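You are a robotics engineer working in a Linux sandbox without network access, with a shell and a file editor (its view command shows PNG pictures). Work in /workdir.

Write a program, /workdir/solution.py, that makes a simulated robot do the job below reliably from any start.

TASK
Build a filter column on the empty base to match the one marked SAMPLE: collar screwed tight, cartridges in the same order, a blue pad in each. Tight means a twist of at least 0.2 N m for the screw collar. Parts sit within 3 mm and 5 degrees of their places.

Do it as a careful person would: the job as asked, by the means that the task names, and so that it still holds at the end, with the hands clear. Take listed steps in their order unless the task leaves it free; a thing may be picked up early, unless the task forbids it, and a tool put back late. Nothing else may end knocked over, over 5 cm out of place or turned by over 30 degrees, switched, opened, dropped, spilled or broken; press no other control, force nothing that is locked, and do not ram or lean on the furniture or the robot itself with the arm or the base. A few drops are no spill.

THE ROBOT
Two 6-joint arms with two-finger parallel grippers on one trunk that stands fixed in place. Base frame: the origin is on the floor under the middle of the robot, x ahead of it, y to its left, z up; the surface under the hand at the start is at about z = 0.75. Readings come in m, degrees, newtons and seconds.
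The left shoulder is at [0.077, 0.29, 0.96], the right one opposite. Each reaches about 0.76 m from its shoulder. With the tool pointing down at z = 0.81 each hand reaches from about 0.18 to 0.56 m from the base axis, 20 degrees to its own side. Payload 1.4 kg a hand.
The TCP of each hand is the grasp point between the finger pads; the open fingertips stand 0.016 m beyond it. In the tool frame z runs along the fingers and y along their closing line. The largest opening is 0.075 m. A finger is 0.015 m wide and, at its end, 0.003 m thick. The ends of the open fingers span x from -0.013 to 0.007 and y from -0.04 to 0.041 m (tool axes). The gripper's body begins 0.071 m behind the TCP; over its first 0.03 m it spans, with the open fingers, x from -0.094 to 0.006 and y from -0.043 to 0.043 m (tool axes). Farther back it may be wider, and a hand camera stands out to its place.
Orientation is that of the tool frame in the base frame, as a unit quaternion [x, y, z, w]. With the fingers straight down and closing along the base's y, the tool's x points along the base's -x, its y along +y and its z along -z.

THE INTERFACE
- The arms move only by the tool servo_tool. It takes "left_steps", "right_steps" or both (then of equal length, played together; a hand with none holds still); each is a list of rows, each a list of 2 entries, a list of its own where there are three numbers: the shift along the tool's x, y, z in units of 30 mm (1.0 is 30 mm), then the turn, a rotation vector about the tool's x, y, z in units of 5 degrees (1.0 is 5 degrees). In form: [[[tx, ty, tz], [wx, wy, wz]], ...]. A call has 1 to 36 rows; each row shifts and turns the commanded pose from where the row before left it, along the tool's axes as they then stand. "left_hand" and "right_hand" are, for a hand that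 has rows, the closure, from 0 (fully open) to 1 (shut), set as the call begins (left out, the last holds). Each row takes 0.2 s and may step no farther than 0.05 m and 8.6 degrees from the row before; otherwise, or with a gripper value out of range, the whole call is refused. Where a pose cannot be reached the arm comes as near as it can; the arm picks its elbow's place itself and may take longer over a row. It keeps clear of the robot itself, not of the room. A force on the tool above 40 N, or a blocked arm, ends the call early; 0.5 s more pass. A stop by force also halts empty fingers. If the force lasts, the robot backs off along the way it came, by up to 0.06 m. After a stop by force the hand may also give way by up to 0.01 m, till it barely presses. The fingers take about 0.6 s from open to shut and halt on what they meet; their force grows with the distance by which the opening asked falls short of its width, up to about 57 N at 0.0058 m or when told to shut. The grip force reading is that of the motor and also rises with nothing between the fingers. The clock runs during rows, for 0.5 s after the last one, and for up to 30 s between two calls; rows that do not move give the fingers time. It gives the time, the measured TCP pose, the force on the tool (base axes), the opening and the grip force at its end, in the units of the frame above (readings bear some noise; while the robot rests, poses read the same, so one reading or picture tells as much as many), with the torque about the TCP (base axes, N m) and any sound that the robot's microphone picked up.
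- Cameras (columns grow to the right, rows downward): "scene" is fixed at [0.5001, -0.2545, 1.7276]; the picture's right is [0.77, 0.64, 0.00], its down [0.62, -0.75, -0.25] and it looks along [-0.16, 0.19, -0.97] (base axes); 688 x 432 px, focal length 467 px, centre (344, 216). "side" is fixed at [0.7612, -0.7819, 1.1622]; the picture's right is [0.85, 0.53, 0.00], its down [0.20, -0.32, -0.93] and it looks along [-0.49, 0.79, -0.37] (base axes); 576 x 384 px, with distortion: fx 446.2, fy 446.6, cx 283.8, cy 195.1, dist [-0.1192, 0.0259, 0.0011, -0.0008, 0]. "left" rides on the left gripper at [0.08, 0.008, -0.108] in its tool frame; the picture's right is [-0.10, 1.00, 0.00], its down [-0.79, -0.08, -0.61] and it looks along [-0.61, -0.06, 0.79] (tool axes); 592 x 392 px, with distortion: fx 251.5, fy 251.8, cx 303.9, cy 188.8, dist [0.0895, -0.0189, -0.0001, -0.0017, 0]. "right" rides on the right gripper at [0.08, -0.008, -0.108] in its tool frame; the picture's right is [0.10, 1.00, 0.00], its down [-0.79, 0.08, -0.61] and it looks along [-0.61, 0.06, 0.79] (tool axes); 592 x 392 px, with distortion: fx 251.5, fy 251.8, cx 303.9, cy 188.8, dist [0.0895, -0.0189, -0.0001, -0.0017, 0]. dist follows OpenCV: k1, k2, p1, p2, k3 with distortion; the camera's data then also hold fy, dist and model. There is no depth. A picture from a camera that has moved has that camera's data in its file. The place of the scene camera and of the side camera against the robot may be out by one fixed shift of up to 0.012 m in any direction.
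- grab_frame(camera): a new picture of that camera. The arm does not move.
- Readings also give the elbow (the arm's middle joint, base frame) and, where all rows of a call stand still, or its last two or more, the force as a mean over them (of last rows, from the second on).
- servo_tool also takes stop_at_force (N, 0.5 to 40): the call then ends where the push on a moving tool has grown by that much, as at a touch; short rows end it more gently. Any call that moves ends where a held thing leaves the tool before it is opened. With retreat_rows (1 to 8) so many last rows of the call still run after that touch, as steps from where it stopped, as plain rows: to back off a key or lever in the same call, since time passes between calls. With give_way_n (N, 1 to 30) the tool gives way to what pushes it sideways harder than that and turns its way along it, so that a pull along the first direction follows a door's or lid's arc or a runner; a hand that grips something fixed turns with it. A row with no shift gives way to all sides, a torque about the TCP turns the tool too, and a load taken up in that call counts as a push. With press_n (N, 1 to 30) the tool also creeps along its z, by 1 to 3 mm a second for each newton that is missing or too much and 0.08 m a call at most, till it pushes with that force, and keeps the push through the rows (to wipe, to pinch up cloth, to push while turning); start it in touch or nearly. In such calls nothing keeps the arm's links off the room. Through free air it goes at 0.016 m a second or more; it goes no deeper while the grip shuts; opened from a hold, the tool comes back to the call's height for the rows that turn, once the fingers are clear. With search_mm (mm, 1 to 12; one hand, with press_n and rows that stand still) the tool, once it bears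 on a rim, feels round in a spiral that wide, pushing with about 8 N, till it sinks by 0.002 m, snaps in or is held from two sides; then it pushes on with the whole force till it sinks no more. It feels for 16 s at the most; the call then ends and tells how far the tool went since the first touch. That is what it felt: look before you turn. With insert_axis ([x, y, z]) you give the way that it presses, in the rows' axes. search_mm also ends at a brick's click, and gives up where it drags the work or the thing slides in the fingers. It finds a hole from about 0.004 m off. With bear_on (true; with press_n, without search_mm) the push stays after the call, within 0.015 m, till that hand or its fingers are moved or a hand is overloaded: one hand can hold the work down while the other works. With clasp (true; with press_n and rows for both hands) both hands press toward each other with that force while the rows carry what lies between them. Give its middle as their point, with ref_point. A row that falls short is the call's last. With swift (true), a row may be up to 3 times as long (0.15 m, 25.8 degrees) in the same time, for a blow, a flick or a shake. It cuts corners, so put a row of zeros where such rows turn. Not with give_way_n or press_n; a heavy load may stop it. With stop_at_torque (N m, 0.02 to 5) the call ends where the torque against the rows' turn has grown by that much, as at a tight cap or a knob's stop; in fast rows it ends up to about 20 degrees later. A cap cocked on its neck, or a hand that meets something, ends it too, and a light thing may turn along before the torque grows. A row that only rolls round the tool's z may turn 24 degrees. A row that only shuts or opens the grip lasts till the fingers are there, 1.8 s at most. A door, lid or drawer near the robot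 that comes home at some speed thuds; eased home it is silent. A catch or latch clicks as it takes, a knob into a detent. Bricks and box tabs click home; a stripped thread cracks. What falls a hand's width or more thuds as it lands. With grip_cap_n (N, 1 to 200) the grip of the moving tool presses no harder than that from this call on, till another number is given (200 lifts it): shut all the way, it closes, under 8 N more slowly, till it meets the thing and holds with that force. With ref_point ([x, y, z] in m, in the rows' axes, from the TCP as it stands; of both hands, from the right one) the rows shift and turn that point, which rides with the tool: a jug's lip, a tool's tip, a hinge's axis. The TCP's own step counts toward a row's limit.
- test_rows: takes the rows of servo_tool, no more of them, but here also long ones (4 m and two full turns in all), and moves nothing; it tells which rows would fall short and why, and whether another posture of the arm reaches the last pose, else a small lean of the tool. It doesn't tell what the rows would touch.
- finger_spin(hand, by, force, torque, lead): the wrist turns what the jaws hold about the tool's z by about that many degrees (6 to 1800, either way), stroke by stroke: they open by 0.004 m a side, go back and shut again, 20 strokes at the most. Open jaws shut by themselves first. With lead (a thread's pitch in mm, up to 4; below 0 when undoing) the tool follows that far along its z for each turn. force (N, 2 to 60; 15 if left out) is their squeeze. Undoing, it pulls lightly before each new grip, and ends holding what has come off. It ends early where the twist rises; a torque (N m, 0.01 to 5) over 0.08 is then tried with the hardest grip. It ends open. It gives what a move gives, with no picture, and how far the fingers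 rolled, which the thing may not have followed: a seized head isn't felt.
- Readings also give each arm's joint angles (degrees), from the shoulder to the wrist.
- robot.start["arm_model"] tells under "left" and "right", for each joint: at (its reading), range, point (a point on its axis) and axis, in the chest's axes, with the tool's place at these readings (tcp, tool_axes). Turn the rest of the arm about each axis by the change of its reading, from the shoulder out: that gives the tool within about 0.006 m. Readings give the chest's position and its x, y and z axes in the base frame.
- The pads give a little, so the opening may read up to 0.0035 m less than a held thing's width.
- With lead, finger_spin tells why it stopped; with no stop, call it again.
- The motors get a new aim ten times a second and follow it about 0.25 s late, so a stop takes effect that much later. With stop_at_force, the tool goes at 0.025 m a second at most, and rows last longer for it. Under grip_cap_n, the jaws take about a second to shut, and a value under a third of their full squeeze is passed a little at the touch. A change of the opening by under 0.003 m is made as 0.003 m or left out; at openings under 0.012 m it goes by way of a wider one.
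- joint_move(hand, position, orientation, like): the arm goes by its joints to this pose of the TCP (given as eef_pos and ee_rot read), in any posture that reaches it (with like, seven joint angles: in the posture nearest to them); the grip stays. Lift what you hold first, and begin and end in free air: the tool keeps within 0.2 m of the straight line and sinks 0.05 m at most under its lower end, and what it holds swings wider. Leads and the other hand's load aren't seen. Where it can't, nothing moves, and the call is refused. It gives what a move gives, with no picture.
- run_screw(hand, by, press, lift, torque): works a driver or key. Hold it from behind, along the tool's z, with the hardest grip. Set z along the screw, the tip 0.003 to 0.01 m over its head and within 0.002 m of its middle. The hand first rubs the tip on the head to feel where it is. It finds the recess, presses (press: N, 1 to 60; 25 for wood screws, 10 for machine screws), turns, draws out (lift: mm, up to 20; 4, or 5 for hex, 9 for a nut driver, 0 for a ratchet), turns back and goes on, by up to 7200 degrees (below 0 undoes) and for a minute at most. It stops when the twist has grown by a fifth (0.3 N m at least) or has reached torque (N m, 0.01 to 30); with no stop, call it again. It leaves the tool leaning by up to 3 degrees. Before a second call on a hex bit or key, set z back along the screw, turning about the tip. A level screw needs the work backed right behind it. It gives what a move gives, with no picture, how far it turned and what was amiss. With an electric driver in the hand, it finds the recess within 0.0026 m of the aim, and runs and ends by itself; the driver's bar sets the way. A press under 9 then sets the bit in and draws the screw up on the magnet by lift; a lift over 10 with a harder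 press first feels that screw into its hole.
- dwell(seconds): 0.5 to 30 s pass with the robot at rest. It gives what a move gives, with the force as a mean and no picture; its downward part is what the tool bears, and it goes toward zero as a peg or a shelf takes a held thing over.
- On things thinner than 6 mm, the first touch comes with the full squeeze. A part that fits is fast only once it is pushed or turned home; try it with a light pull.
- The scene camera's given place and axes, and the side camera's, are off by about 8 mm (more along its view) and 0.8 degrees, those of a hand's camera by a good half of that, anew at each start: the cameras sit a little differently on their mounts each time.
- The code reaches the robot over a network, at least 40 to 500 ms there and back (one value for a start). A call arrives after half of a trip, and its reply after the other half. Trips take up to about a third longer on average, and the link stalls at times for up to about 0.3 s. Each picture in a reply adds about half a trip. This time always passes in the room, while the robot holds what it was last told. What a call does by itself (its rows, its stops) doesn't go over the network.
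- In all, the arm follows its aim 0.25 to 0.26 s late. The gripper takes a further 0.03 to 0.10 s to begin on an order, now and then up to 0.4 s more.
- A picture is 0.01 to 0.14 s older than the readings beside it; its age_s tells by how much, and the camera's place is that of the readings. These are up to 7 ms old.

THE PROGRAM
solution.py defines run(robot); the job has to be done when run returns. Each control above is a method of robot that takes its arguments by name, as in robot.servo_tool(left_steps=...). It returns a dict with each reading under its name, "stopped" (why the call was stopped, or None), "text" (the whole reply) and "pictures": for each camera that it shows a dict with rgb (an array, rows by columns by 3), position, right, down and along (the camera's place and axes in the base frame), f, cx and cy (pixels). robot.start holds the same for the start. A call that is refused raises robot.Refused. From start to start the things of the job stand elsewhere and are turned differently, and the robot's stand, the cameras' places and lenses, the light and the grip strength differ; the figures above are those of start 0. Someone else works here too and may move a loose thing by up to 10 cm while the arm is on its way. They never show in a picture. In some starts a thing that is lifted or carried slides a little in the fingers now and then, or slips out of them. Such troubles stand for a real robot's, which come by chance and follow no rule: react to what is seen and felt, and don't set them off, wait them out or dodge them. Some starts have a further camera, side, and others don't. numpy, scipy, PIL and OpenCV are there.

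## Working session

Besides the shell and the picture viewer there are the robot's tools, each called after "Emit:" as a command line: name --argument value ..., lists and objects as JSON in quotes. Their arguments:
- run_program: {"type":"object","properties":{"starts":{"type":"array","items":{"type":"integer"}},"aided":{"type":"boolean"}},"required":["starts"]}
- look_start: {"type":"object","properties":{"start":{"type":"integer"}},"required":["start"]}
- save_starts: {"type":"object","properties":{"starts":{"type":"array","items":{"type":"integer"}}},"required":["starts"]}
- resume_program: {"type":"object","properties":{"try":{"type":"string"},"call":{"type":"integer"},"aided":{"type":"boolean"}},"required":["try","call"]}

Start 0 reads:
t: 0.0
left_eef_pos: [0.3026, 0.1367, 0.9699]
left_ee_rot: [0.006, 1.0, -0.006, 0.0]
left_contact_force: [-0.3, -0.1, 1.1]
left_torque: [-0.02, 0.0, -0.02]
left_finger_gap: 0.075
left_finger_force: 0.0
left_joint angles: [29.5, 12.4, 0.0, 93.1, 74.2, 89.4, 28.8]
left_elbow: [0.1269, 0.2621, 1.2182]
right_eef_pos: [0.256, -0.0901, 1.0195]
right_ee_rot: [-0.004, 1.0, 0.005, -0.002]
right_contact_force: [-0.7, -0.5, -1.0]
right_torque: [0.03, 0.0, 0.0]
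right_finger_gap: 0.075
right_finger_force: 0.0
right_joint angles: [41.0, 10.7, 0.0, 83.8, 85.2, 89.5, 40.4]
right_elbow: [0.1117, -0.255, 1.219]
chest position: [0.0001, -0.0, 0.9599]
chest axes: [[1.0, -0.0002, 0.0], [0.0002, 1.0, 0.0], [0.0, 0.0, 1.0]]
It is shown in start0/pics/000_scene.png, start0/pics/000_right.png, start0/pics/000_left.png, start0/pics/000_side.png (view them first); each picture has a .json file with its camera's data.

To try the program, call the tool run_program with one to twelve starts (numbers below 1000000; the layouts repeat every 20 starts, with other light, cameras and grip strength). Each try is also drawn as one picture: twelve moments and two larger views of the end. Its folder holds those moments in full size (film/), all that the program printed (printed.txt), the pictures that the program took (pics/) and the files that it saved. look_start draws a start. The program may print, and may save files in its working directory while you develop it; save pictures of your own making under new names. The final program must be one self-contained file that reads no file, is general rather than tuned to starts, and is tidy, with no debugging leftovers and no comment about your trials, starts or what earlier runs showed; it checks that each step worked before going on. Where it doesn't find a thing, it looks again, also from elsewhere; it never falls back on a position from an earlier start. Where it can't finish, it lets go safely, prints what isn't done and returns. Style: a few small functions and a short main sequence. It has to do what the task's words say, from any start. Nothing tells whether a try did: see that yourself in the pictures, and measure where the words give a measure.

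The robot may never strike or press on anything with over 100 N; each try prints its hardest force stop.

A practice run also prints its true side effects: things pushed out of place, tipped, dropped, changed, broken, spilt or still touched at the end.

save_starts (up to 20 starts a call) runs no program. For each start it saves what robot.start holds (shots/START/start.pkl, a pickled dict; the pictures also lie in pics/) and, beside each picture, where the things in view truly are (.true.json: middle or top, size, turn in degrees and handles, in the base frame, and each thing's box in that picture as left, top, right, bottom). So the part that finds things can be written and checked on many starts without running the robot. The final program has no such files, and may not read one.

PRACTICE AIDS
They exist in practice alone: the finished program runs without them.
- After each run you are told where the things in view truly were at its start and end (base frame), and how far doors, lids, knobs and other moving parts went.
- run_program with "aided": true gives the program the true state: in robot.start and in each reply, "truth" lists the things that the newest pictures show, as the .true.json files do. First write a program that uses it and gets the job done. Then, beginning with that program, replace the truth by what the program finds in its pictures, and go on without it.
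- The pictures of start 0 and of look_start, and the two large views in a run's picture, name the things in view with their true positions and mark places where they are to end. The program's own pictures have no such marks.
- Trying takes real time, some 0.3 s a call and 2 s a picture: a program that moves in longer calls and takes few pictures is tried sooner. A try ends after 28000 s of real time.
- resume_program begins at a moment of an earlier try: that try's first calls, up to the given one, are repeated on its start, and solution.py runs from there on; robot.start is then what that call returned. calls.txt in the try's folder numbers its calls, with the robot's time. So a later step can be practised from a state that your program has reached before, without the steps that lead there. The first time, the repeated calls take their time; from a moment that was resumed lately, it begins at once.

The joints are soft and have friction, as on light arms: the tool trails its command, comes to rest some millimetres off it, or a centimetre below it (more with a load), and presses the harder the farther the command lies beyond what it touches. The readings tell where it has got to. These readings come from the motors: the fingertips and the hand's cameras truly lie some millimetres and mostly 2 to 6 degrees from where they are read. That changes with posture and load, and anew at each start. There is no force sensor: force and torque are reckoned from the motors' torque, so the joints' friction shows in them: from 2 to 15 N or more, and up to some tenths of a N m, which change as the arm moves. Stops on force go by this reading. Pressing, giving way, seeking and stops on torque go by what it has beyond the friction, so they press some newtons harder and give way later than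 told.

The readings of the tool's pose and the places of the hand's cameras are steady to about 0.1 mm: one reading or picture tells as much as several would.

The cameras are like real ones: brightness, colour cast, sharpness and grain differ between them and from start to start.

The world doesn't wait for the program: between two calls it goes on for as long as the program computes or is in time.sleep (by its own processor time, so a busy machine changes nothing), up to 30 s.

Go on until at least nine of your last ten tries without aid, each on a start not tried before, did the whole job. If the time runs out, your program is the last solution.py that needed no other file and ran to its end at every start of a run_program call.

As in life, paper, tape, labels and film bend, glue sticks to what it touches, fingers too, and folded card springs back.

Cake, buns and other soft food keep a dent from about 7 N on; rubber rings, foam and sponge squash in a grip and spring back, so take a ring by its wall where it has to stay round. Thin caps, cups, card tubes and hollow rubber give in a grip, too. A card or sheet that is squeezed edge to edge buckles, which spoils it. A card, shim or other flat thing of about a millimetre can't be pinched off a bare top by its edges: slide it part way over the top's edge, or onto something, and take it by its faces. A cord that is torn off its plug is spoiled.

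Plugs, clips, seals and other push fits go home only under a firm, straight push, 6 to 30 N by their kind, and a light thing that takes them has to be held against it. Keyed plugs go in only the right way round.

```bash
cd /workdir; ls -laR . | head -50; cat start0/pics/*.json; nproc; free -g; python3 -c "import cv2, scipy, numpy; print(cv2.__version__, scipy.__version__, numpy.__version__)"; pip list 2>/dev/null
```

```text
.:
total 16
drwxr-xr-x  4 agent agent 4096 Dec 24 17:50 .
drwxr-xr-x 22 root  root  4096 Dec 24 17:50 ..
drwxr-xr-x  2 agent agent 4096 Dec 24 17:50 pics
drwxr-xr-x  3 agent agent 4096 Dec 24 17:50 start0

./pics:
total 8
drwxr-xr-x 2 agent agent 4096 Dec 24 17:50 .
drwxr-xr-x 4 agent agent 4096 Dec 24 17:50 ..

./start0:
total 12
drwxr-xr-x 3 agent agent 4096 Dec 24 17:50 .
drwxr-xr-x 4 agent agent 4096 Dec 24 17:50 ..
drwxr-xr-x 2 agent agent 4096 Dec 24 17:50 pics

./start0/pics:
total 1704
drwxr-xr-x 2 agent agent   4096 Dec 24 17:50 .
drwxr-xr-x 3 agent agent   4096 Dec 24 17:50 ..
-rw-r--r-- 1 agent agent    280 Jan  1  1970 000_left.json
-rw-r--r-- 1 agent agent 361056 Jan  1  1970 000_left.png
-rw-r--r-- 1 agent agent    276 Jan  1  1970 000_right.json
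-rw-r--r-- 1 agent agent 380942 Jan  1  1970 000_right.png
-rw-r--r-- 1 agent agent    196 Jan  1  1970 000_scene.json
-rw-r--r-- 1 agent agent 557315 Jan  1  1970 000_scene.png
-rw-r--r-- 1 agent agent    277 Jan  1  1970 000_side.json
-rw-r--r-- 1 agent agent 409180 Jan  1  1970 000_side.png
{"position": [0.2228, 0.1467, 1.0781], "right": [0.1098, 0.9939, -0.0121], "down": [0.7865, -0.0795, 0.6125], "along": [0.6078, -0.0768, -0.7904], "f": 251.5, "cx": 303.9, "cy": 188.8, "fy": 251.8, "dist": [0.0895, -0.0189, -0.0001, -0.0017, 0], "model": "radial", "age_s": 0.028}{"position": [0.1768, -0.0986, 1.127], "right": [-0.1057, 0.9943, 0.0095], "down": [0.788, 0.078, 0.6107], "along": [0.6065, 0.0721, -0.7918], "f": 251.5, "cx": 303.9, "cy": 188.8, "fy": 251.8, "dist": [0.0895, -0.0189, -0.0001, -0.0017, 0], "model": "radial", "age_s": 0.024}{"position": [0.5001, -0.2545, 1.7276], "right": [0.7721, 0.6356, 0.0], "down": [0.6151, -0.7472, -0.2518], "along": [-0.16, 0.1944, -0.9678], "f": 466.9, "cx": 344.0, "cy": 216.0, "age_s": 0.036}{"position": [0.7612, -0.7819, 1.1622], "right": [0.8467, 0.5321, 0.0], "down": [0.1986, -0.3159, -0.9278], "along": [-0.4937, 0.7855, -0.3731], "f": 446.2, "cx": 283.8, "cy": 195.1, "fy": 446.6, "dist": [-0.1192, 0.0259, 0.0011, -0.0008, 0], "model": "radial", "age_s": 0.024}2
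               total        used        free      shared  buff/cache   available
Mem:               3           0           3           0           0           3
Swap:              0           0           0
4.12.0 1.16.1 2.3.5
```

View /workdir/start0/pics/000_scene.png

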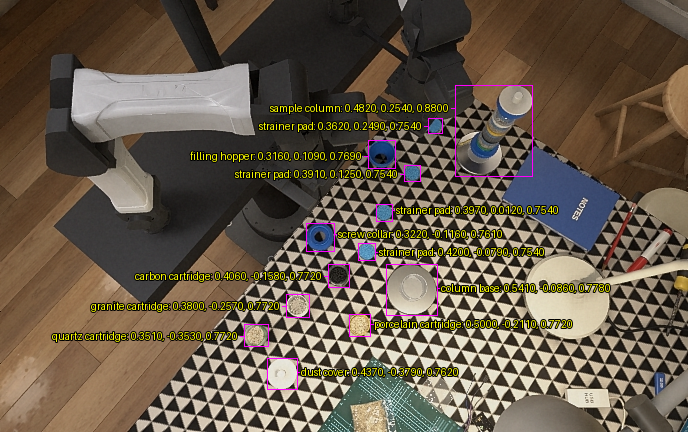

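View /workdir/start0/pics/000_side.png

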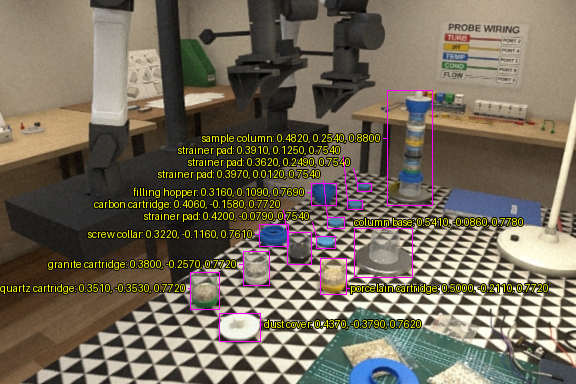

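View /workdir/start0/pics/000_left.png

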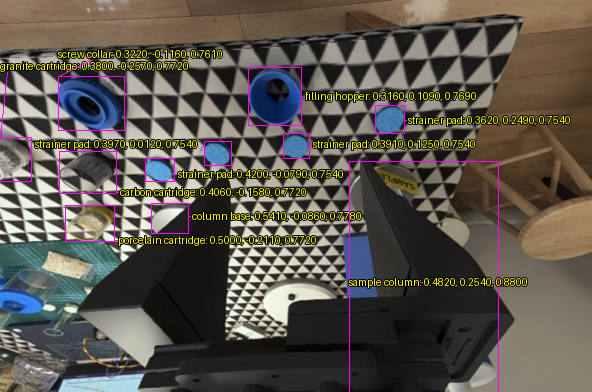

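View /workdir/start0/pics/000_right.png

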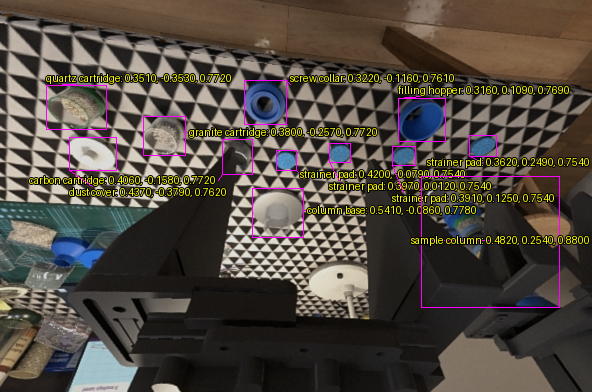

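Emit:
save_starts --starts '[0,1,2,3,4,5,6,7,8,9,10,11,12,13,14,15,16,17,18,19]'

```text
shots/0: start.pkl, pics/000_scene.true.json, pics/000_right.true.json, pics/000_left.true.json, pics/000_side.true.json
shots/1: start.pkl, pics/000_scene.true.json, pics/000_right.true.json, pics/000_left.true.json, pics/000_side.true.json
shots/2: start.pkl, pics/000_scene.true.json, pics/000_right.true.json, pics/000_left.true.json, pics/000_side.true.json
shots/3: start.pkl, pics/000_scene.true.json, pics/000_right.true.json, pics/000_left.true.json, pics/000_side.true.json
shots/4: start.pkl, pics/000_scene.true.json, pics/000_right.true.json, pics/000_left.true.json, pics/000_side.true.json
shots/5: start.pkl, pics/000_scene.true.json, pics/000_right.true.json, pics/000_left.true.json, pics/000_side.true.json
shots/6: start.pkl, pics/000_scene.true.json, pics/000_right.true.json, pics/000_left.true.json, pics/000_side.true.json
shots/7: start.pkl, pics/000_scene.true.json, pics/000_right.true.json, pics/000_left.true.json, pics/000_side.true.json
shots/8: start.pkl, pics/000_scene.true.json, pics/000_right.true.json, pics/000_left.true.json, pics/000_side.true.json
shots/9: start.pkl, pics/000_scene.true.json, pics/000_right.true.json, pics/000_left.true.json, pics/000_side.true.json
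shots/10: start.pkl, pics/000_scene.true.json, pics/000_right.true.json, pics/000_left.true.json, pics/000_side.true.json
shots/11: start.pkl, pics/000_scene.true.json, pics/000_right.true.json, pics/000_left.true.json, pics/000_side.true.json
shots/12: start.pkl, pics/000_scene.true.json, pics/000_right.true.json, pics/000_left.true.json, pics/000_side.true.json
shots/13: start.pkl, pics/000_scene.true.json, pics/000_right.true.json, pics/000_left.true.json, pics/000_side.true.json
shots/14: start.pkl, pics/000_scene.true.json, pics/000_right.true.json, pics/000_left.true.json, pics/000_side.true.json
shots/15: start.pkl, pics/000_scene.true.json, pics/000_right.true.json, pics/000_left.true.json, pics/000_side.true.json
shots/16: start.pkl, pics/000_scene.true.json, pics/000_right.true.json, pics/000_left.true.json, pics/000_side.true.json
shots/17: start.pkl, pics/000_scene.true.json, pics/000_right.true.json, pics/000_left.true.json, pics/000_side.true.json
shots/18: start.pkl, pics/000_scene.true.json, pics/000_right.true.json, pics/000_left.true.json, pics/000_side.true.json
shots/19: start.pkl, pics/000_scene.true.json, pics/000_right.true.json, pics/000_left.true.json, pics/000_side.true.json
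```

```bash
cd /workdir; ls shots/0 shots/0/pics; cat shots/0/pics/000_scene.true.json; echo; python3 -c "
import pickle,pprint
d=pickle.load(open('shots/0/start.pkl','rb'))
for k,v in d.items():
    if k=='pictures':
        for c,p in v.items(): print(c,{a:(b.shape if a=='rgb' else b) for a,b in p.items()})
    else: print(k,':',end=' ');pprint.pprint(v,width=200)
"
```

```text
shots/0:
pics
start.pkl

shots/0/pics:
000_left.json
000_left.png
000_left.true.json
000_right.json
000_right.png
000_right.true.json
000_scene.json
000_scene.png
000_scene.true.json
000_side.json
000_side.png
000_side.true.json
{"time_s": 0.0, "things": [{"name": "column base", "centre": [0.541, -0.086, 0.778], "size": [0.104, 0.104, 0.056], "yaw": 68.0, "tilt": 0, "foot_top_z": [0.75, 0.806], "box": [386, 264, 437, 315]}, {"name": "quartz cartridge", "centre": [0.351, -0.353, 0.772], "size": [0.042, 0.042, 0.044], "yaw": 175.0, "tilt": 0, "foot_top_z": [0.75, 0.794], "box": [244, 324, 268, 346]}, {"name": "strainer pad", "centre": [0.42, -0.079, 0.754], "size": [0.035, 0.035, 0.008], "yaw": -40.0, "tilt": 0, "foot_top_z": [0.75, 0.758], "box": [358, 243, 375, 260]}, {"name": "carbon cartridge", "centre": [0.406, -0.158, 0.772], "size": [0.042, 0.042, 0.044], "yaw": -71.0, "tilt": 0, "foot_top_z": [0.75, 0.794], "box": [328, 264, 349, 287]}, {"name": "strainer pad", "centre": [0.397, 0.012, 0.754], "size": [0.035, 0.035, 0.008], "yaw": -170.0, "tilt": 0, "foot_top_z": [0.75, 0.758], "box": [376, 204, 392, 221]}, {"name": "porcelain cartridge", "centre": [0.5, -0.211, 0.772], "size": [0.042, 0.042, 0.044], "yaw": 151.0, "tilt": 0, "foot_top_z": [0.75, 0.794], "box": [349, 314, 370, 336]}, {"name": "strainer pad", "centre": [0.362, 0.249, 0.754], "size": [0.035, 0.035, 0.008], "yaw": -1.0, "tilt":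 0, "foot_top_z": [0.75, 0.758], "box": [428, 118, 442, 133]}, {"name": "granite cartridge", "centre": [0.38, -0.257, 0.772], "size": [0.042, 0.042, 0.044], "yaw": 110.0, "tilt": 0, "foot_top_z": [0.75, 0.794], "box": [286, 294, 309, 317]}, {"name": "strainer pad", "centre": [0.391, 0.125, 0.754], "size": [0.035, 0.035, 0.008], "yaw": 50.0, "tilt": 0, "foot_top_z": [0.75, 0.758], "box": [404, 165, 420, 181]}, {"name": "filling hopper", "centre": [0.316, 0.109, 0.769], "size": [0.058, 0.058, 0.038], "yaw": -104.0, "tilt": 0, "foot_top_z": [0.75, 0.788], "box": [368, 140, 395, 168]}, {"name": "dust cover", "centre": [0.437, -0.379, 0.762], "size": [0.058, 0.058, 0.024], "yaw": 11.0, "tilt": 0, "foot_top_z": [0.75, 0.774], "box": [267, 358, 297, 389]}, {"name": "screw collar", "centre": [0.322, -0.116, 0.761], "size": [0.058, 0.058, 0.022], "yaw": -96.0, "tilt": 0, "foot_top_z": [0.75, 0.772], "box": [306, 223, 334, 251]}, {"name": "sample column", "centre": [0.482, 0.254, 0.88], "size": [0.104, 0.104, 0.26], "yaw": -116.0, "tilt": 0, "foot_top_z": [0.75, 1.01], "box": [455, 85, 532, 176]}]}
stopped : None
text : ('t: 0.0\n'
 'left_eef_pos: [0.3026, 0.1367, 0.9699]\n'
 'left_ee_rot: [0.006, 1.0, -0.006, 0.0]\n'
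 'left_contact_force: [-0.3, -0.1, 1.1]\n'
 'left_torque: [-0.02, 0.0, -0.02]\n'
 'left_finger_gap: 0.075\n'
 'left_finger_force: 0.0\n'
 'left_joint angles: [29.5, 12.4, 0.0, 93.1, 74.2, 89.4, 28.8]\n'
 'left_elbow: [0.1269, 0.2621, 1.2182]\n'
 'right_eef_pos: [0.256, -0.0901, 1.0195]\n'
 'right_ee_rot: [-0.004, 1.0, 0.005, -0.002]\n'
 'right_contact_force: [-0.7, -0.5, -1.0]\n'
 'right_torque: [0.03, 0.0, 0.0]\n'
 'right_finger_gap: 0.075\n'
 'right_finger_force: 0.0\n'
 'right_joint angles: [41.0, 10.7, 0.0, 83.8, 85.2, 89.5, 40.4]\n'
 'right_elbow: [0.1117, -0.255, 1.219]\n'
 'chest position: [0.0001, -0.0, 0.9599]\n'
 'chest axes: [[1.0, -0.0002, 0.0], [0.0002, 1.0, 0.0], [0.0, 0.0, 1.0]]')
t : 0.0
left_eef_pos : [0.3026, 0.1367, 0.9699]
left_ee_rot : [0.006, 1.0, -0.006, 0.0]
left_contact_force : [-0.3, -0.1, 1.1]
left_torque : [-0.02, 0.0, -0.02]
left_finger_gap : 0.075
left_finger_force : 0.0
left_joint angles : [29.5, 12.4, 0.0, 93.1, 74.2, 89.4, 28.8]
left_elbow : [0.1269, 0.2621, 1.2182]
right_eef_pos : [0.256, -0.0901, 1.0195]
right_ee_rot : [-0.004, 1.0, 0.005, -0.002]
right_contact_force : [-0.7, -0.5, -1.0]
right_torque : [0.03, 0.0, 0.0]
right_finger_gap : 0.075
right_finger_force : 0.0
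right_joint angles : [41.0, 10.7, 0.0, 83.8, 85.2, 89.5, 40.4]
right_elbow : [0.1117, -0.255, 1.219]
chest position : [0.0001, -0.0, 0.9599]
chest axes : [[1.0, -0.0002, 0.0], [0.0002, 1.0, 0.0], [0.0, 0.0, 1.0]]
scene {'position': array([ 0.5001, -0.2545,  1.7276]), 'right': array([0.7721, 0.6356, 0.    ]), 'down': array([ 0.6151, -0.7472, -0.2518]), 'along': array([-0.16  ,  0.1944, -0.9678]), 'f': 466.9, 'cx': 344.0, 'cy': 216.0, 'age_s': 0.036, 'rgb': (432, 688, 3)}
right {'position': array([ 0.1768, -0.0986,  1.127 ]), 'right': array([-0.1057,  0.9943,  0.0095]), 'down': array([0.788 , 0.078 , 0.6107]), 'along': array([ 0.6065,  0.0721, -0.7918]), 'f': 251.5, 'cx': 303.9, 'cy': 188.8, 'fy': 251.8, 'dist': array([ 0.0895, -0.0189, -0.0001, -0.0017,  0.    ]), 'model': 'radial', 'age_s': 0.024, 'rgb': (392, 592, 3)}
left {'position': array([0.2228, 0.1467, 1.0781]), 'right': array([ 0.1098,  0.9939, -0.0121]), 'down': array([ 0.7865, -0.0795,  0.6125]), 'along': array([ 0.6078, -0.0768, -0.7904]), 'f': 251.5, 'cx': 303.9, 'cy': 188.8, 'fy': 251.8, 'dist': array([ 0.0895, -0.0189, -0.0001, -0.0017,  0.    ]), 'model': 'radial', 'age_s': 0.028, 'rgb': (392, 592, 3)}
side {'position': array([ 0.7612, -0.7819,  1.1622]), 'right': array([0.8467, 0.5321, 0.    ]), 'down': array([ 0.1986, -0.3159, -0.9278]), 'along': array([-0.4937,  0.7855, -0.3731]), 'f': 446.2, 'cx': 283.8, 'cy': 195.1, 'fy': 446.6, 'dist': array([-0.1192,  0.0259,  0.0011, -0.0008,  0.    ]), 'model': 'radial', 'age_s': 0.024, 'rgb': (384, 576, 3)}
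arm_model : {'left': {'at': [29.46, 12.42, 0.0, 93.08, 74.21, 89.41, 28.8],
          'axis': [[0.0, 0.0, -1.0], [0.4918, 0.8707, 0.0], [0.0, 0.0, 0.0], [0.4918, 0.8707, 0.0], [0.4918, 0.8707, 0.0], [0.8707, -0.4918, 0.0051], [0.0006, 0.0114, 0.9999]],
          'point': [[0.06, 0.3, -0.0409], [0.0774, 0.2901, 0.0], [0.0774, 0.2901, 0.0], [0.1268, 0.2622, 0.2578], [0.3464, 0.1382, 0.2502], [0.3811, 0.1186, 0.1764], [0.3467, 0.1377, 0.1409]],
          'range': [[-148.0, 173.0], [-88.0, 118.0], [0.0, 0.0], [2.0, 175.0], [-88.0, 88.0], [2.0, 178.0], [-118.0, 118.0]],
          'slides': [False, False, False, False, False, False, False],
          'tcp': [0.3026, 0.1367, 0.0099],
          'tool_axes': [[-0.9999, 0.0114, 0.0005], [0.0114, 0.9999, -0.0114], [-0.0006, -0.0114, -0.9999]]},
 'right': {'at': [40.99, 10.74, 0.0, 83.85, 85.19, 89.47, 40.45],
           'axis': [[0.0, 0.0, 1.0], [-0.6559, 0.7548, 0.0], [0.0, 0.0, 0.0], [-0.6559, 0.7548, 0.0], [-0.6559, 0.7548, 0.0], [-0.7548, -0.6559, -0.004], [-0.0031, 0.0096, -0.9999]],
           'point': [[0.06, -0.3, -0.0409], [0.0751, -0.2869, 0.0], [0.0751, -0.2869, 0.0], [0.1122, -0.2546, 0.2594], [0.3002, -0.0913, 0.2996], [0.3302, -0.0652, 0.2258], [0.3003, -0.0908, 0.1903]],
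           'range': [[-148.0, 173.0], [-88.0, 118.0], [0.0, 0.0], [2.0, 175.0], [-88.0, 88.0], [2.0, 178.0], [-118.0, 118.0]],
           'slides': [False, False, False, False, False, False, False],
           'tcp': [0.2559, -0.0899, 0.0594],
           'tool_axes': [[-1.0, -0.0095, 0.003], [-0.0095, 0.9999, 0.0097], [-0.0031, 0.0096, -0.9999]]}}
```

```bash
cd /workdir; cat > montage.py <<'E'
import sys,pickle,numpy as np,cv2
def load(s): return pickle.load(open(f'shots/{s}/start.pkl','rb'))
if __name__=='__main__':
    for cam in ['scene','side','right']:
        for g in range(0,20,6):
            ims=[]
            for s in range(g,min(g+6,20)):
                d=load(s)
                if cam in d['pictures']:
                    im=d['pictures'][cam]['rgb'][:,:,::-1].copy()
                else: im=np.zeros((432,688,3),np.uint8)
                c=np.zeros((480,720,3),np.uint8); h,w=im.shape[:2]; c[:min(h,480),:min(w,720)]=im[:480,:720]
                cv2.putText(c,str(s),(5,25),0,1,(0,255,255),2); ims.append(c)
            while len(ims)<6: ims.append(np.zeros_like(ims[0]))
            cv2.imwrite(f'/tmp/m_{cam}_{g}.png',np.vstack([np.hstack(ims[i:i+2]) for i in (0,2,4)]))
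    for s in range(20):
        d=load(s)
        print(s,{c:(p['rgb'].shape[:2],round(p['f']),np.round(p['position'],2).tolist()) for c,p in d['pictures'].items()})
E
python3 montage.py
```

```text
0 {'scene': ((432, 688), 467, [0.5, -0.25, 1.73]), 'right': ((392, 592), 252, [0.18, -0.1, 1.13]), 'left': ((392, 592), 252, [0.22, 0.15, 1.08]), 'side': ((384, 576), 446, [0.76, -0.78, 1.16])}
1 {'scene': ((432, 688), 575, [0.58, -0.19, 1.73]), 'right': ((392, 592), 252, [0.22, -0.15, 1.08]), 'left': ((392, 592), 252, [0.23, 0.13, 1.08]), 'side': ((384, 576), 470, [1.06, -0.58, 1.11])}
2 {'scene': ((432, 688), 528, [0.54, -0.39, 1.77]), 'right': ((392, 592), 252, [0.22, -0.26, 1.08]), 'left': ((392, 592), 252, [0.19, 0.04, 1.11]), 'side': ((384, 576), 470, [1.12, -0.62, 1.22])}
3 {'scene': ((432, 688), 426, [0.62, -0.36, 1.75]), 'right': ((392, 592), 252, [0.24, -0.24, 1.08]), 'left': ((392, 592), 252, [0.17, 0.11, 1.11]), 'side': ((384, 576), 470, [1.03, -0.71, 1.2])}
4 {'scene': ((432, 688), 458, [0.63, -0.34, 1.75]), 'right': ((392, 592), 252, [0.22, -0.15, 1.08]), 'left': ((392, 592), 252, [0.26, 0.22, 1.08]), 'side': ((384, 576), 470, [1.08, 0.58, 1.07])}
5 {'scene': ((432, 688), 511, [0.61, -0.31, 1.69]), 'right': ((392, 592), 252, [0.26, -0.21, 1.08]), 'left': ((392, 592), 252, [0.17, 0.12, 1.13]), 'side': ((384, 576), 470, [1.1, -0.45, 1.18])}
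6 {'scene': ((432, 688), 412, [0.56, -0.26, 1.81]), 'right': ((392, 592), 252, [0.23, -0.14, 1.11]), 'left': ((392, 592), 252, [0.17, 0.11, 1.12]), 'side': ((384, 576), 470, [0.86, 0.71, 1.07])}
7 {'scene': ((432, 688), 554, [0.57, -0.2, 1.81]), 'right': ((392, 592), 252, [0.22, -0.16, 1.13]), 'left': ((392, 592), 252, [0.18, 0.07, 1.08]), 'side': ((384, 576), 470, [1.08, -0.78, 1.12])}
8 {'scene': ((432, 688), 594, [0.67, -0.47, 2.11]), 'right': ((392, 592), 252, [0.25, -0.23, 1.08]), 'left': ((392, 592), 252, [0.19, 0.05, 1.08]), 'side': ((384, 576), 470, [1.1, -0.69, 1.27])}
9 {'scene': ((432, 688), 594, [0.73, -0.29, 1.76]), 'right': ((392, 592), 252, [0.24, -0.24, 1.08]), 'left': ((392, 592), 252, [0.19, 0.06, 1.08]), 'side': ((384, 576), 470, [-0.05, -0.86, 1.12])}
10 {'scene': ((432, 688), 594, [0.57, -0.22, 1.79]), 'right': ((392, 592), 252, [0.22, -0.15, 1.1]), 'left': ((392, 592), 252, [0.18, 0.09, 1.13]), 'side': ((384, 576), 470, [1.11, -0.52, 1.28])}
11 {'scene': ((432, 688), 447, [0.52, 0.27, 1.78]), 'right': ((392, 592), 252, [0.24, -0.23, 1.11]), 'left': ((392, 592), 252, [0.2, 0.44, 1.08]), 'side': ((384, 576), 470, [1.18, -0.5, 1.06])}
12 {'scene': ((432, 688), 472, [0.57, -0.21, 1.81]), 'right': ((392, 592), 252, [0.22, -0.15, 1.08]), 'left': ((392, 592), 252, [0.22, 0.15, 1.08]), 'side': ((384, 576), 470, [0.97, 0.7, 1.07])}
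13 {'scene': ((432, 688), 376, [0.51, -0.46, 1.79]), 'right': ((392, 592), 252, [0.19, -0.29, 1.11]), 'left': ((392, 592), 252, [0.19, 0.02, 1.08]), 'side': ((384, 576), 470, [1.12, -0.75, 1.19])}
14 {'scene': ((432, 688), 594, [0.54, -0.16, 1.77]), 'right': ((392, 592), 252, [0.2, -0.45, 1.1]), 'left': ((392, 592), 252, [0.24, 0.23, 1.08]), 'side': ((384, 576), 470, [1.1, -0.6, 1.07])}
15 {'scene': ((432, 688), 410, [0.48, -0.41, 1.83]), 'right': ((392, 592), 252, [0.23, -0.25, 1.08]), 'left': ((392, 592), 252, [0.21, 0.42, 1.08]), 'side': ((384, 576), 456, [1.17, 0.58, 1.15])}
16 {'scene': ((432, 688), 594, [0.73, -0.32, 1.81]), 'right': ((392, 592), 252, [0.24, -0.24, 1.13]), 'left': ((392, 592), 252, [0.22, 0.4, 1.07]), 'side': ((384, 576), 405, [-0.18, -0.65, 1.21])}
17 {'scene': ((432, 688), 594, [0.37, -0.4, 2.07]), 'right': ((392, 592), 252, [0.22, -0.15, 1.08]), 'left': ((392, 592), 252, [0.2, 0.45, 1.11]), 'side': ((384, 576), 470, [1.22, -0.31, 1.22])}
18 {'scene': ((432, 688), 594, [0.4, -0.49, 2.11]), 'right': ((392, 592), 252, [0.2, -0.19, 1.12]), 'left': ((392, 592), 252, [0.21, 0.43, 1.08]), 'side': ((384, 576), 470, [1.1, -0.67, 1.12])}
19 {'scene': ((432, 688), 594, [0.76, -0.6, 2.08]), 'right': ((392, 592), 252, [0.24, -0.24, 1.08]), 'left': ((392, 592), 252, [0.19, 0.06, 1.11]), 'side': ((384, 576), 425, [0.28, 0.66, 1.07])}
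```

View /tmp/m_scene_0.png

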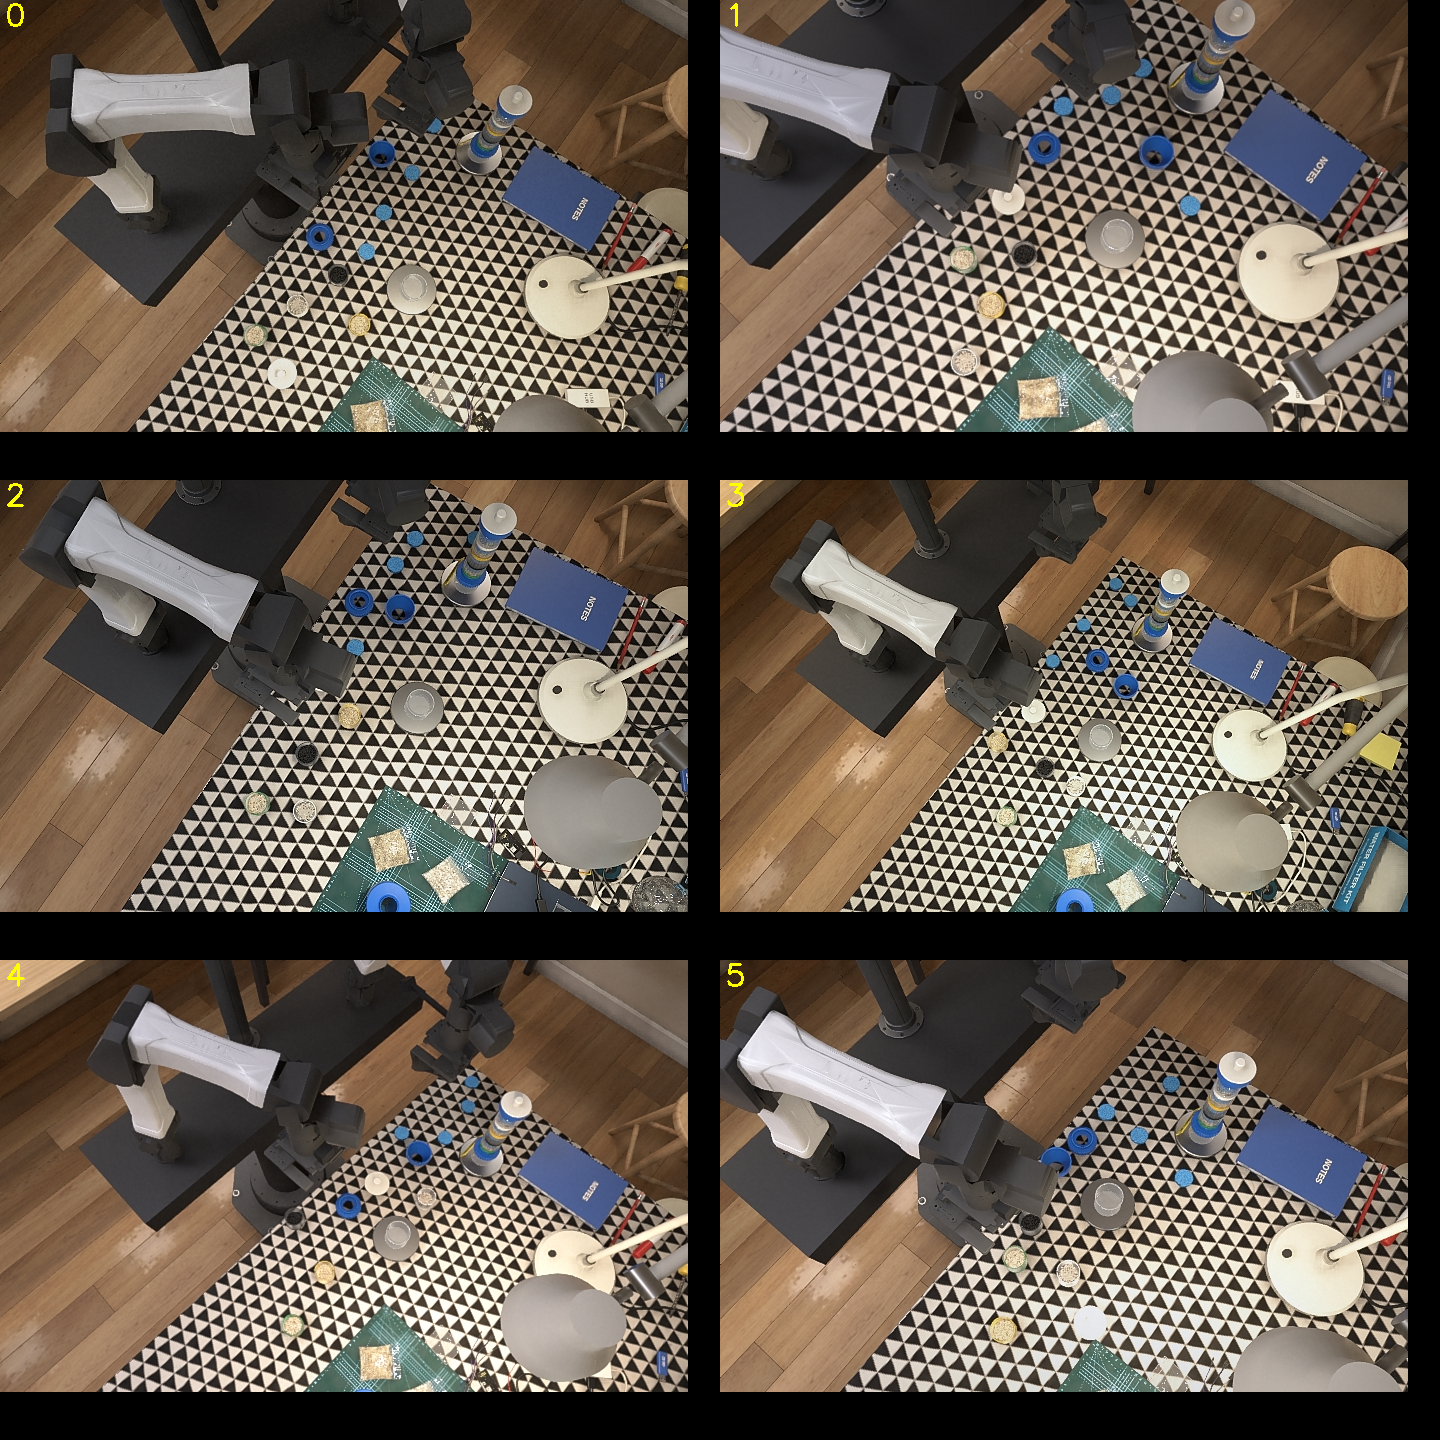

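```bash
cd /workdir; cat > truth.py <<'E'
import json,glob,numpy as np
def truth(s):
    out=[]
    for cam in ['scene','side','left','right']:
        try: j=json.load(open(f'shots/{s}/pics/000_{cam}.true.json'))
        except: continue
        for t in j['things']:
            if not any(o['name']==t['name'] and np.allclose(o['centre'],t['centre'],atol=.004) for o in out): out.append(t)
    return out
if __name__=='__main__':
    for s in range(20):
        T=truth(s)
        print(s,len(T))
        print('   ','; '.join(f"{t['name'].split()[0] if 'cart' in t['name'] else t['name'].split()[-1]} {t['centre'][0]:.3f},{t['centre'][1]:.3f}"+(f" z{t['foot_top_z']} yaw{t['yaw']}" if 'column' in t['name'] else '') for t in T))
E
python3 truth.py
python3 - <<'E'
import json,cv2,numpy as np,pickle
ims=[]
for s in range(20):
    d=pickle.load(open(f'/workdir/shots/{s}/start.pkl','rb'))
    j=json.load(open(f'/workdir/shots/{s}/pics/000_side.true.json'))
    b=[t['box'] for t in j['things'] if t['name']=='sample column']
    c=np.zeros((520,190,3),np.uint8)
    if b:
        b=b[0]; im=d['pictures']['side']['rgb'][max(b[1]-3,0):b[3]+3,max(b[0]-3,0):b[2]+3,::-1]
        k=min(520/im.shape[0],190/im.shape[1]); im=cv2.resize(im,None,fx=k,fy=k,interpolation=cv2.INTER_CUBIC)[:520,:190]
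        c[:im.shape[0],:im.shape[1]]=im
    cv2.putText(c,str(s),(5,25),0,1,(0,255,255),2); ims.append(c)
cv2.imwrite('/tmp/samples.png',np.vstack([np.hstack(ims[:10]),np.hstack(ims[10:])]))
E
```

```text
0 13
    base 0.541,-0.086 z[0.75, 0.806] yaw68.0; quartz 0.351,-0.353; pad 0.420,-0.079; carbon 0.406,-0.158; pad 0.397,0.012; porcelain 0.500,-0.211; pad 0.362,0.249; granite 0.380,-0.257; pad 0.391,0.125; hopper 0.316,0.109; cover 0.437,-0.379; collar 0.322,-0.116; column 0.482,0.254 z[0.75, 1.01] yaw-116.0
1 14
    base 0.544,-0.007 z[0.75, 0.806] yaw-21.0; quartz 0.380,-0.208; pad 0.370,0.269; carbon 0.450,-0.134; pad 0.363,0.189; porcelain 0.467,-0.232; pad 0.602,0.127; granite 0.499,-0.325; pad 0.313,0.114; hopper 0.498,0.152; cover 0.358,-0.079; collar 0.342,0.033; column 0.468,0.304 z[0.75, 1.01] yaw-89.0; sachet 0.625,-0.290
2 14
    base 0.535,-0.132 z[0.75, 0.806] yaw178.0; quartz 0.377,-0.446; pad 0.369,-0.091; carbon 0.405,-0.323; pad 0.457,0.248; porcelain 0.434,-0.219; pad 0.344,0.108; granite 0.458,-0.412; pad 0.349,0.181; hopper 0.406,0.017; cover 0.346,-0.177; collar 0.325,-0.005; column 0.489,0.148 z[0.75, 1.01] yaw-91.0; sachet 0.625,-0.390
3 14
    base 0.559,-0.144 z[0.75, 0.806] yaw146.0; quartz 0.492,-0.408; pad 0.357,0.081; carbon 0.497,-0.273; pad 0.351,-0.046; porcelain 0.374,-0.289; pad 0.417,0.212; granite 0.576,-0.267; pad 0.358,0.231; hopper 0.539,-0.005; cover 0.391,-0.179; collar 0.442,0.020; column 0.514,0.162 z[0.75, 1.01] yaw-87.0; sachet 0.675,-0.390
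4 13
    base 0.531,-0.071 z[0.75, 0.806] yaw-105.0; quartz 0.508,-0.358; pad 0.432,0.309; carbon 0.345,-0.202; pad 0.448,0.200; porcelain 0.476,-0.238; pad 0.393,0.373; granite 0.520,0.038; pad 0.364,0.135; hopper 0.435,0.111; cover 0.412,-0.005; collar 0.403,-0.092; column 0.542,0.221 z[0.75, 1.01] yaw-88.0
5 14
    base 0.484,-0.029 z[0.75, 0.806] yaw66.0; quartz 0.417,-0.220; pad 0.449,0.127; carbon 0.396,-0.150; pad 0.366,0.130; porcelain 0.479,-0.326; pad 0.570,0.104; granite 0.507,-0.182; pad 0.435,0.266; hopper 0.360,-0.029; cover 0.587,-0.224; collar 0.366,0.047; column 0.545,0.205 z[0.75, 1.01] yaw-90.0; sachet 0.675,-0.340
6 13
    base 0.546,-0.052 z[0.75, 0.806] yaw-3.0; quartz 0.379,-0.297; pad 0.376,0.320; carbon 0.475,-0.259; pad 0.644,0.106; porcelain 0.435,-0.162; pad 0.376,0.082; granite 0.527,-0.153; pad 0.459,0.160; hopper 0.559,0.085; cover 0.368,-0.051; collar 0.455,0.061; column 0.485,0.282 z[0.75, 1.01] yaw-82.0
7 13
    base 0.527,-0.135 z[0.75, 0.806] yaw-167.0; quartz 0.423,-0.240; pad 0.400,0.001; carbon 0.365,-0.331; pad 0.645,0.042; porcelain 0.507,-0.243; pad 0.380,0.201; granite 0.406,-0.442; pad 0.384,0.118; hopper 0.537,0.001; cover 0.458,-0.337; collar 0.396,-0.137; column 0.545,0.105 z[0.75, 1.01] yaw-90.0
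8 14
    base 0.575,-0.149 z[0.75, 0.806] yaw90.0; quartz 0.408,-0.405; pad 0.362,0.052; carbon 0.495,-0.381; pad 0.520,-0.059; porcelain 0.563,-0.337; pad 0.429,0.030; granite 0.382,-0.280; pad 0.434,0.160; hopper 0.594,0.010; cover 0.428,-0.181; collar 0.424,-0.064; column 0.540,0.195 z[0.75, 1.01] yaw-87.0; sachet 0.675,-0.390
9 16
    base 0.485,-0.095 z[0.75, 0.806] yaw-86.0; quartz 0.474,-0.336; pad 0.344,0.097; carbon 0.380,-0.309; pad 0.345,0.269; porcelain 0.484,-0.450; pad 0.452,0.001; granite 0.371,-0.186; pad 0.330,0.215; hopper 0.525,0.054; cover 0.482,-0.223; collar 0.380,-0.001; column 0.487,0.175 z[0.75, 1.01] yaw-76.0; sachet 0.625,-0.390; bag 0.700,-0.267; lid 0.665,-0.468
10 13
    base 0.499,-0.016 z[0.75, 0.806] yaw-3.0; quartz 0.463,-0.200; pad 0.369,0.357; carbon 0.392,-0.175; pad 0.364,-0.015; porcelain 0.375,-0.291; pad 0.646,0.073; granite 0.470,-0.301; pad 0.446,0.102; hopper 0.517,0.101; cover 0.351,-0.096; collar 0.366,0.089; column 0.470,0.297 z[0.75, 1.01] yaw-90.0
11 13
    base 0.550,-0.161 z[0.75, 0.806] yaw-45.0; quartz 0.406,-0.350; pad 0.623,-0.001; carbon 0.398,-0.136; pad 0.394,0.155; porcelain 0.467,-0.043; pad 0.424,0.078; granite 0.532,-0.336; pad 0.510,0.251; hopper 0.521,0.049; cover 0.395,-0.271; collar 0.386,-0.021; column 0.545,0.155 z[0.75, 1.01] yaw-90.0
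12 13
    base 0.589,-0.092 z[0.75, 0.806] yaw-69.0; quartz 0.377,-0.324; pad 0.495,0.054; carbon 0.380,-0.221; pad 0.362,0.341; porcelain 0.524,-0.227; pad 0.568,0.129; granite 0.449,-0.160; pad 0.374,0.279; hopper 0.484,0.138; cover 0.455,-0.061; collar 0.381,0.052; column 0.488,0.272 z[0.75, 1.01] yaw-70.0
13 13
    base 0.540,-0.172 z[0.75, 0.806] yaw-91.0; quartz 0.555,-0.375; pad 0.382,-0.112; carbon 0.419,-0.385; pad 0.456,0.211; porcelain 0.428,-0.302; pad 0.391,0.134; granite 0.506,-0.454; pad 0.637,-0.145; hopper 0.533,-0.300; cover 0.423,-0.193; collar 0.475,-0.049; column 0.511,0.088 z[0.75, 1.01] yaw-93.0
14 13
    base 0.587,0.050 z[0.75, 0.806] yaw71.0; quartz 0.414,-0.195; pad 0.466,0.144; carbon 0.424,-0.086; pad 0.411,0.296; porcelain 0.522,-0.112; pad 0.387,0.085; granite 0.496,-0.292; pad 0.416,0.222; hopper 0.572,0.183; cover 0.527,-0.182; collar 0.448,0.012; column 0.543,0.302 z[0.75, 1.01] yaw-92.0
15 13
    base 0.639,-0.164 z[0.75, 0.806] yaw76.0; quartz 0.530,-0.238; pad 0.402,0.078; carbon 0.566,-0.309; pad 0.668,-0.026; porcelain 0.484,-0.460; pad 0.441,0.201; granite 0.555,-0.437; pad 0.588,-0.031; hopper 0.490,-0.129; cover 0.404,-0.304; collar 0.442,-0.033; column 0.513,0.099 z[0.75, 1.01] yaw-100.0
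16 13
    base 0.495,-0.159 z[0.75, 0.806] yaw-69.0; quartz 0.511,-0.463; pad 0.630,-0.079; carbon 0.543,-0.301; pad 0.394,0.069; porcelain 0.452,-0.039; pad 0.650,-0.237; granite 0.469,-0.334; pad 0.467,0.041; hopper 0.525,-0.035; cover 0.362,-0.149; collar 0.374,-0.034; column 0.521,0.151 z[0.75, 1.01] yaw-78.0
17 13
    base 0.577,-0.070 z[0.75, 0.806] yaw-87.0; quartz 0.485,-0.326; pad 0.487,0.155; carbon 0.481,-0.097; pad 0.420,0.096; porcelain 0.518,-0.253; pad 0.413,-0.052; granite 0.487,-0.170; pad 0.470,0.240; hopper 0.624,0.070; cover 0.593,-0.174; collar 0.529,0.041; column 0.595,0.205 z[0.75, 1.01] yaw-90.0
18 13
    base 0.514,-0.101 z[0.75, 0.806] yaw-98.0; quartz 0.431,-0.405; pad 0.605,0.052; carbon 0.410,0.039; pad 0.430,0.130; porcelain 0.495,-0.280; pad 0.645,-0.137; granite 0.515,-0.417; pad 0.506,0.251; hopper 0.594,-0.242; cover 0.375,-0.138; collar 0.381,-0.237; column 0.537,0.153 z[0.75, 1.01] yaw-91.0
19 15
    base 0.513,-0.119 z[0.75, 0.806] yaw-92.0; quartz 0.417,-0.385; pad 0.343,0.090; carbon 0.503,-0.409; pad 0.438,0.073; porcelain 0.467,-0.274; pad 0.579,0.063; granite 0.355,-0.216; pad 0.380,0.192; hopper 0.447,-0.012; cover 0.349,-0.121; collar 0.342,-0.018; column 0.489,0.174 z[0.75, 1.01] yaw-84.0; sachet 0.625,-0.390; bag 0.700,-0.267
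```

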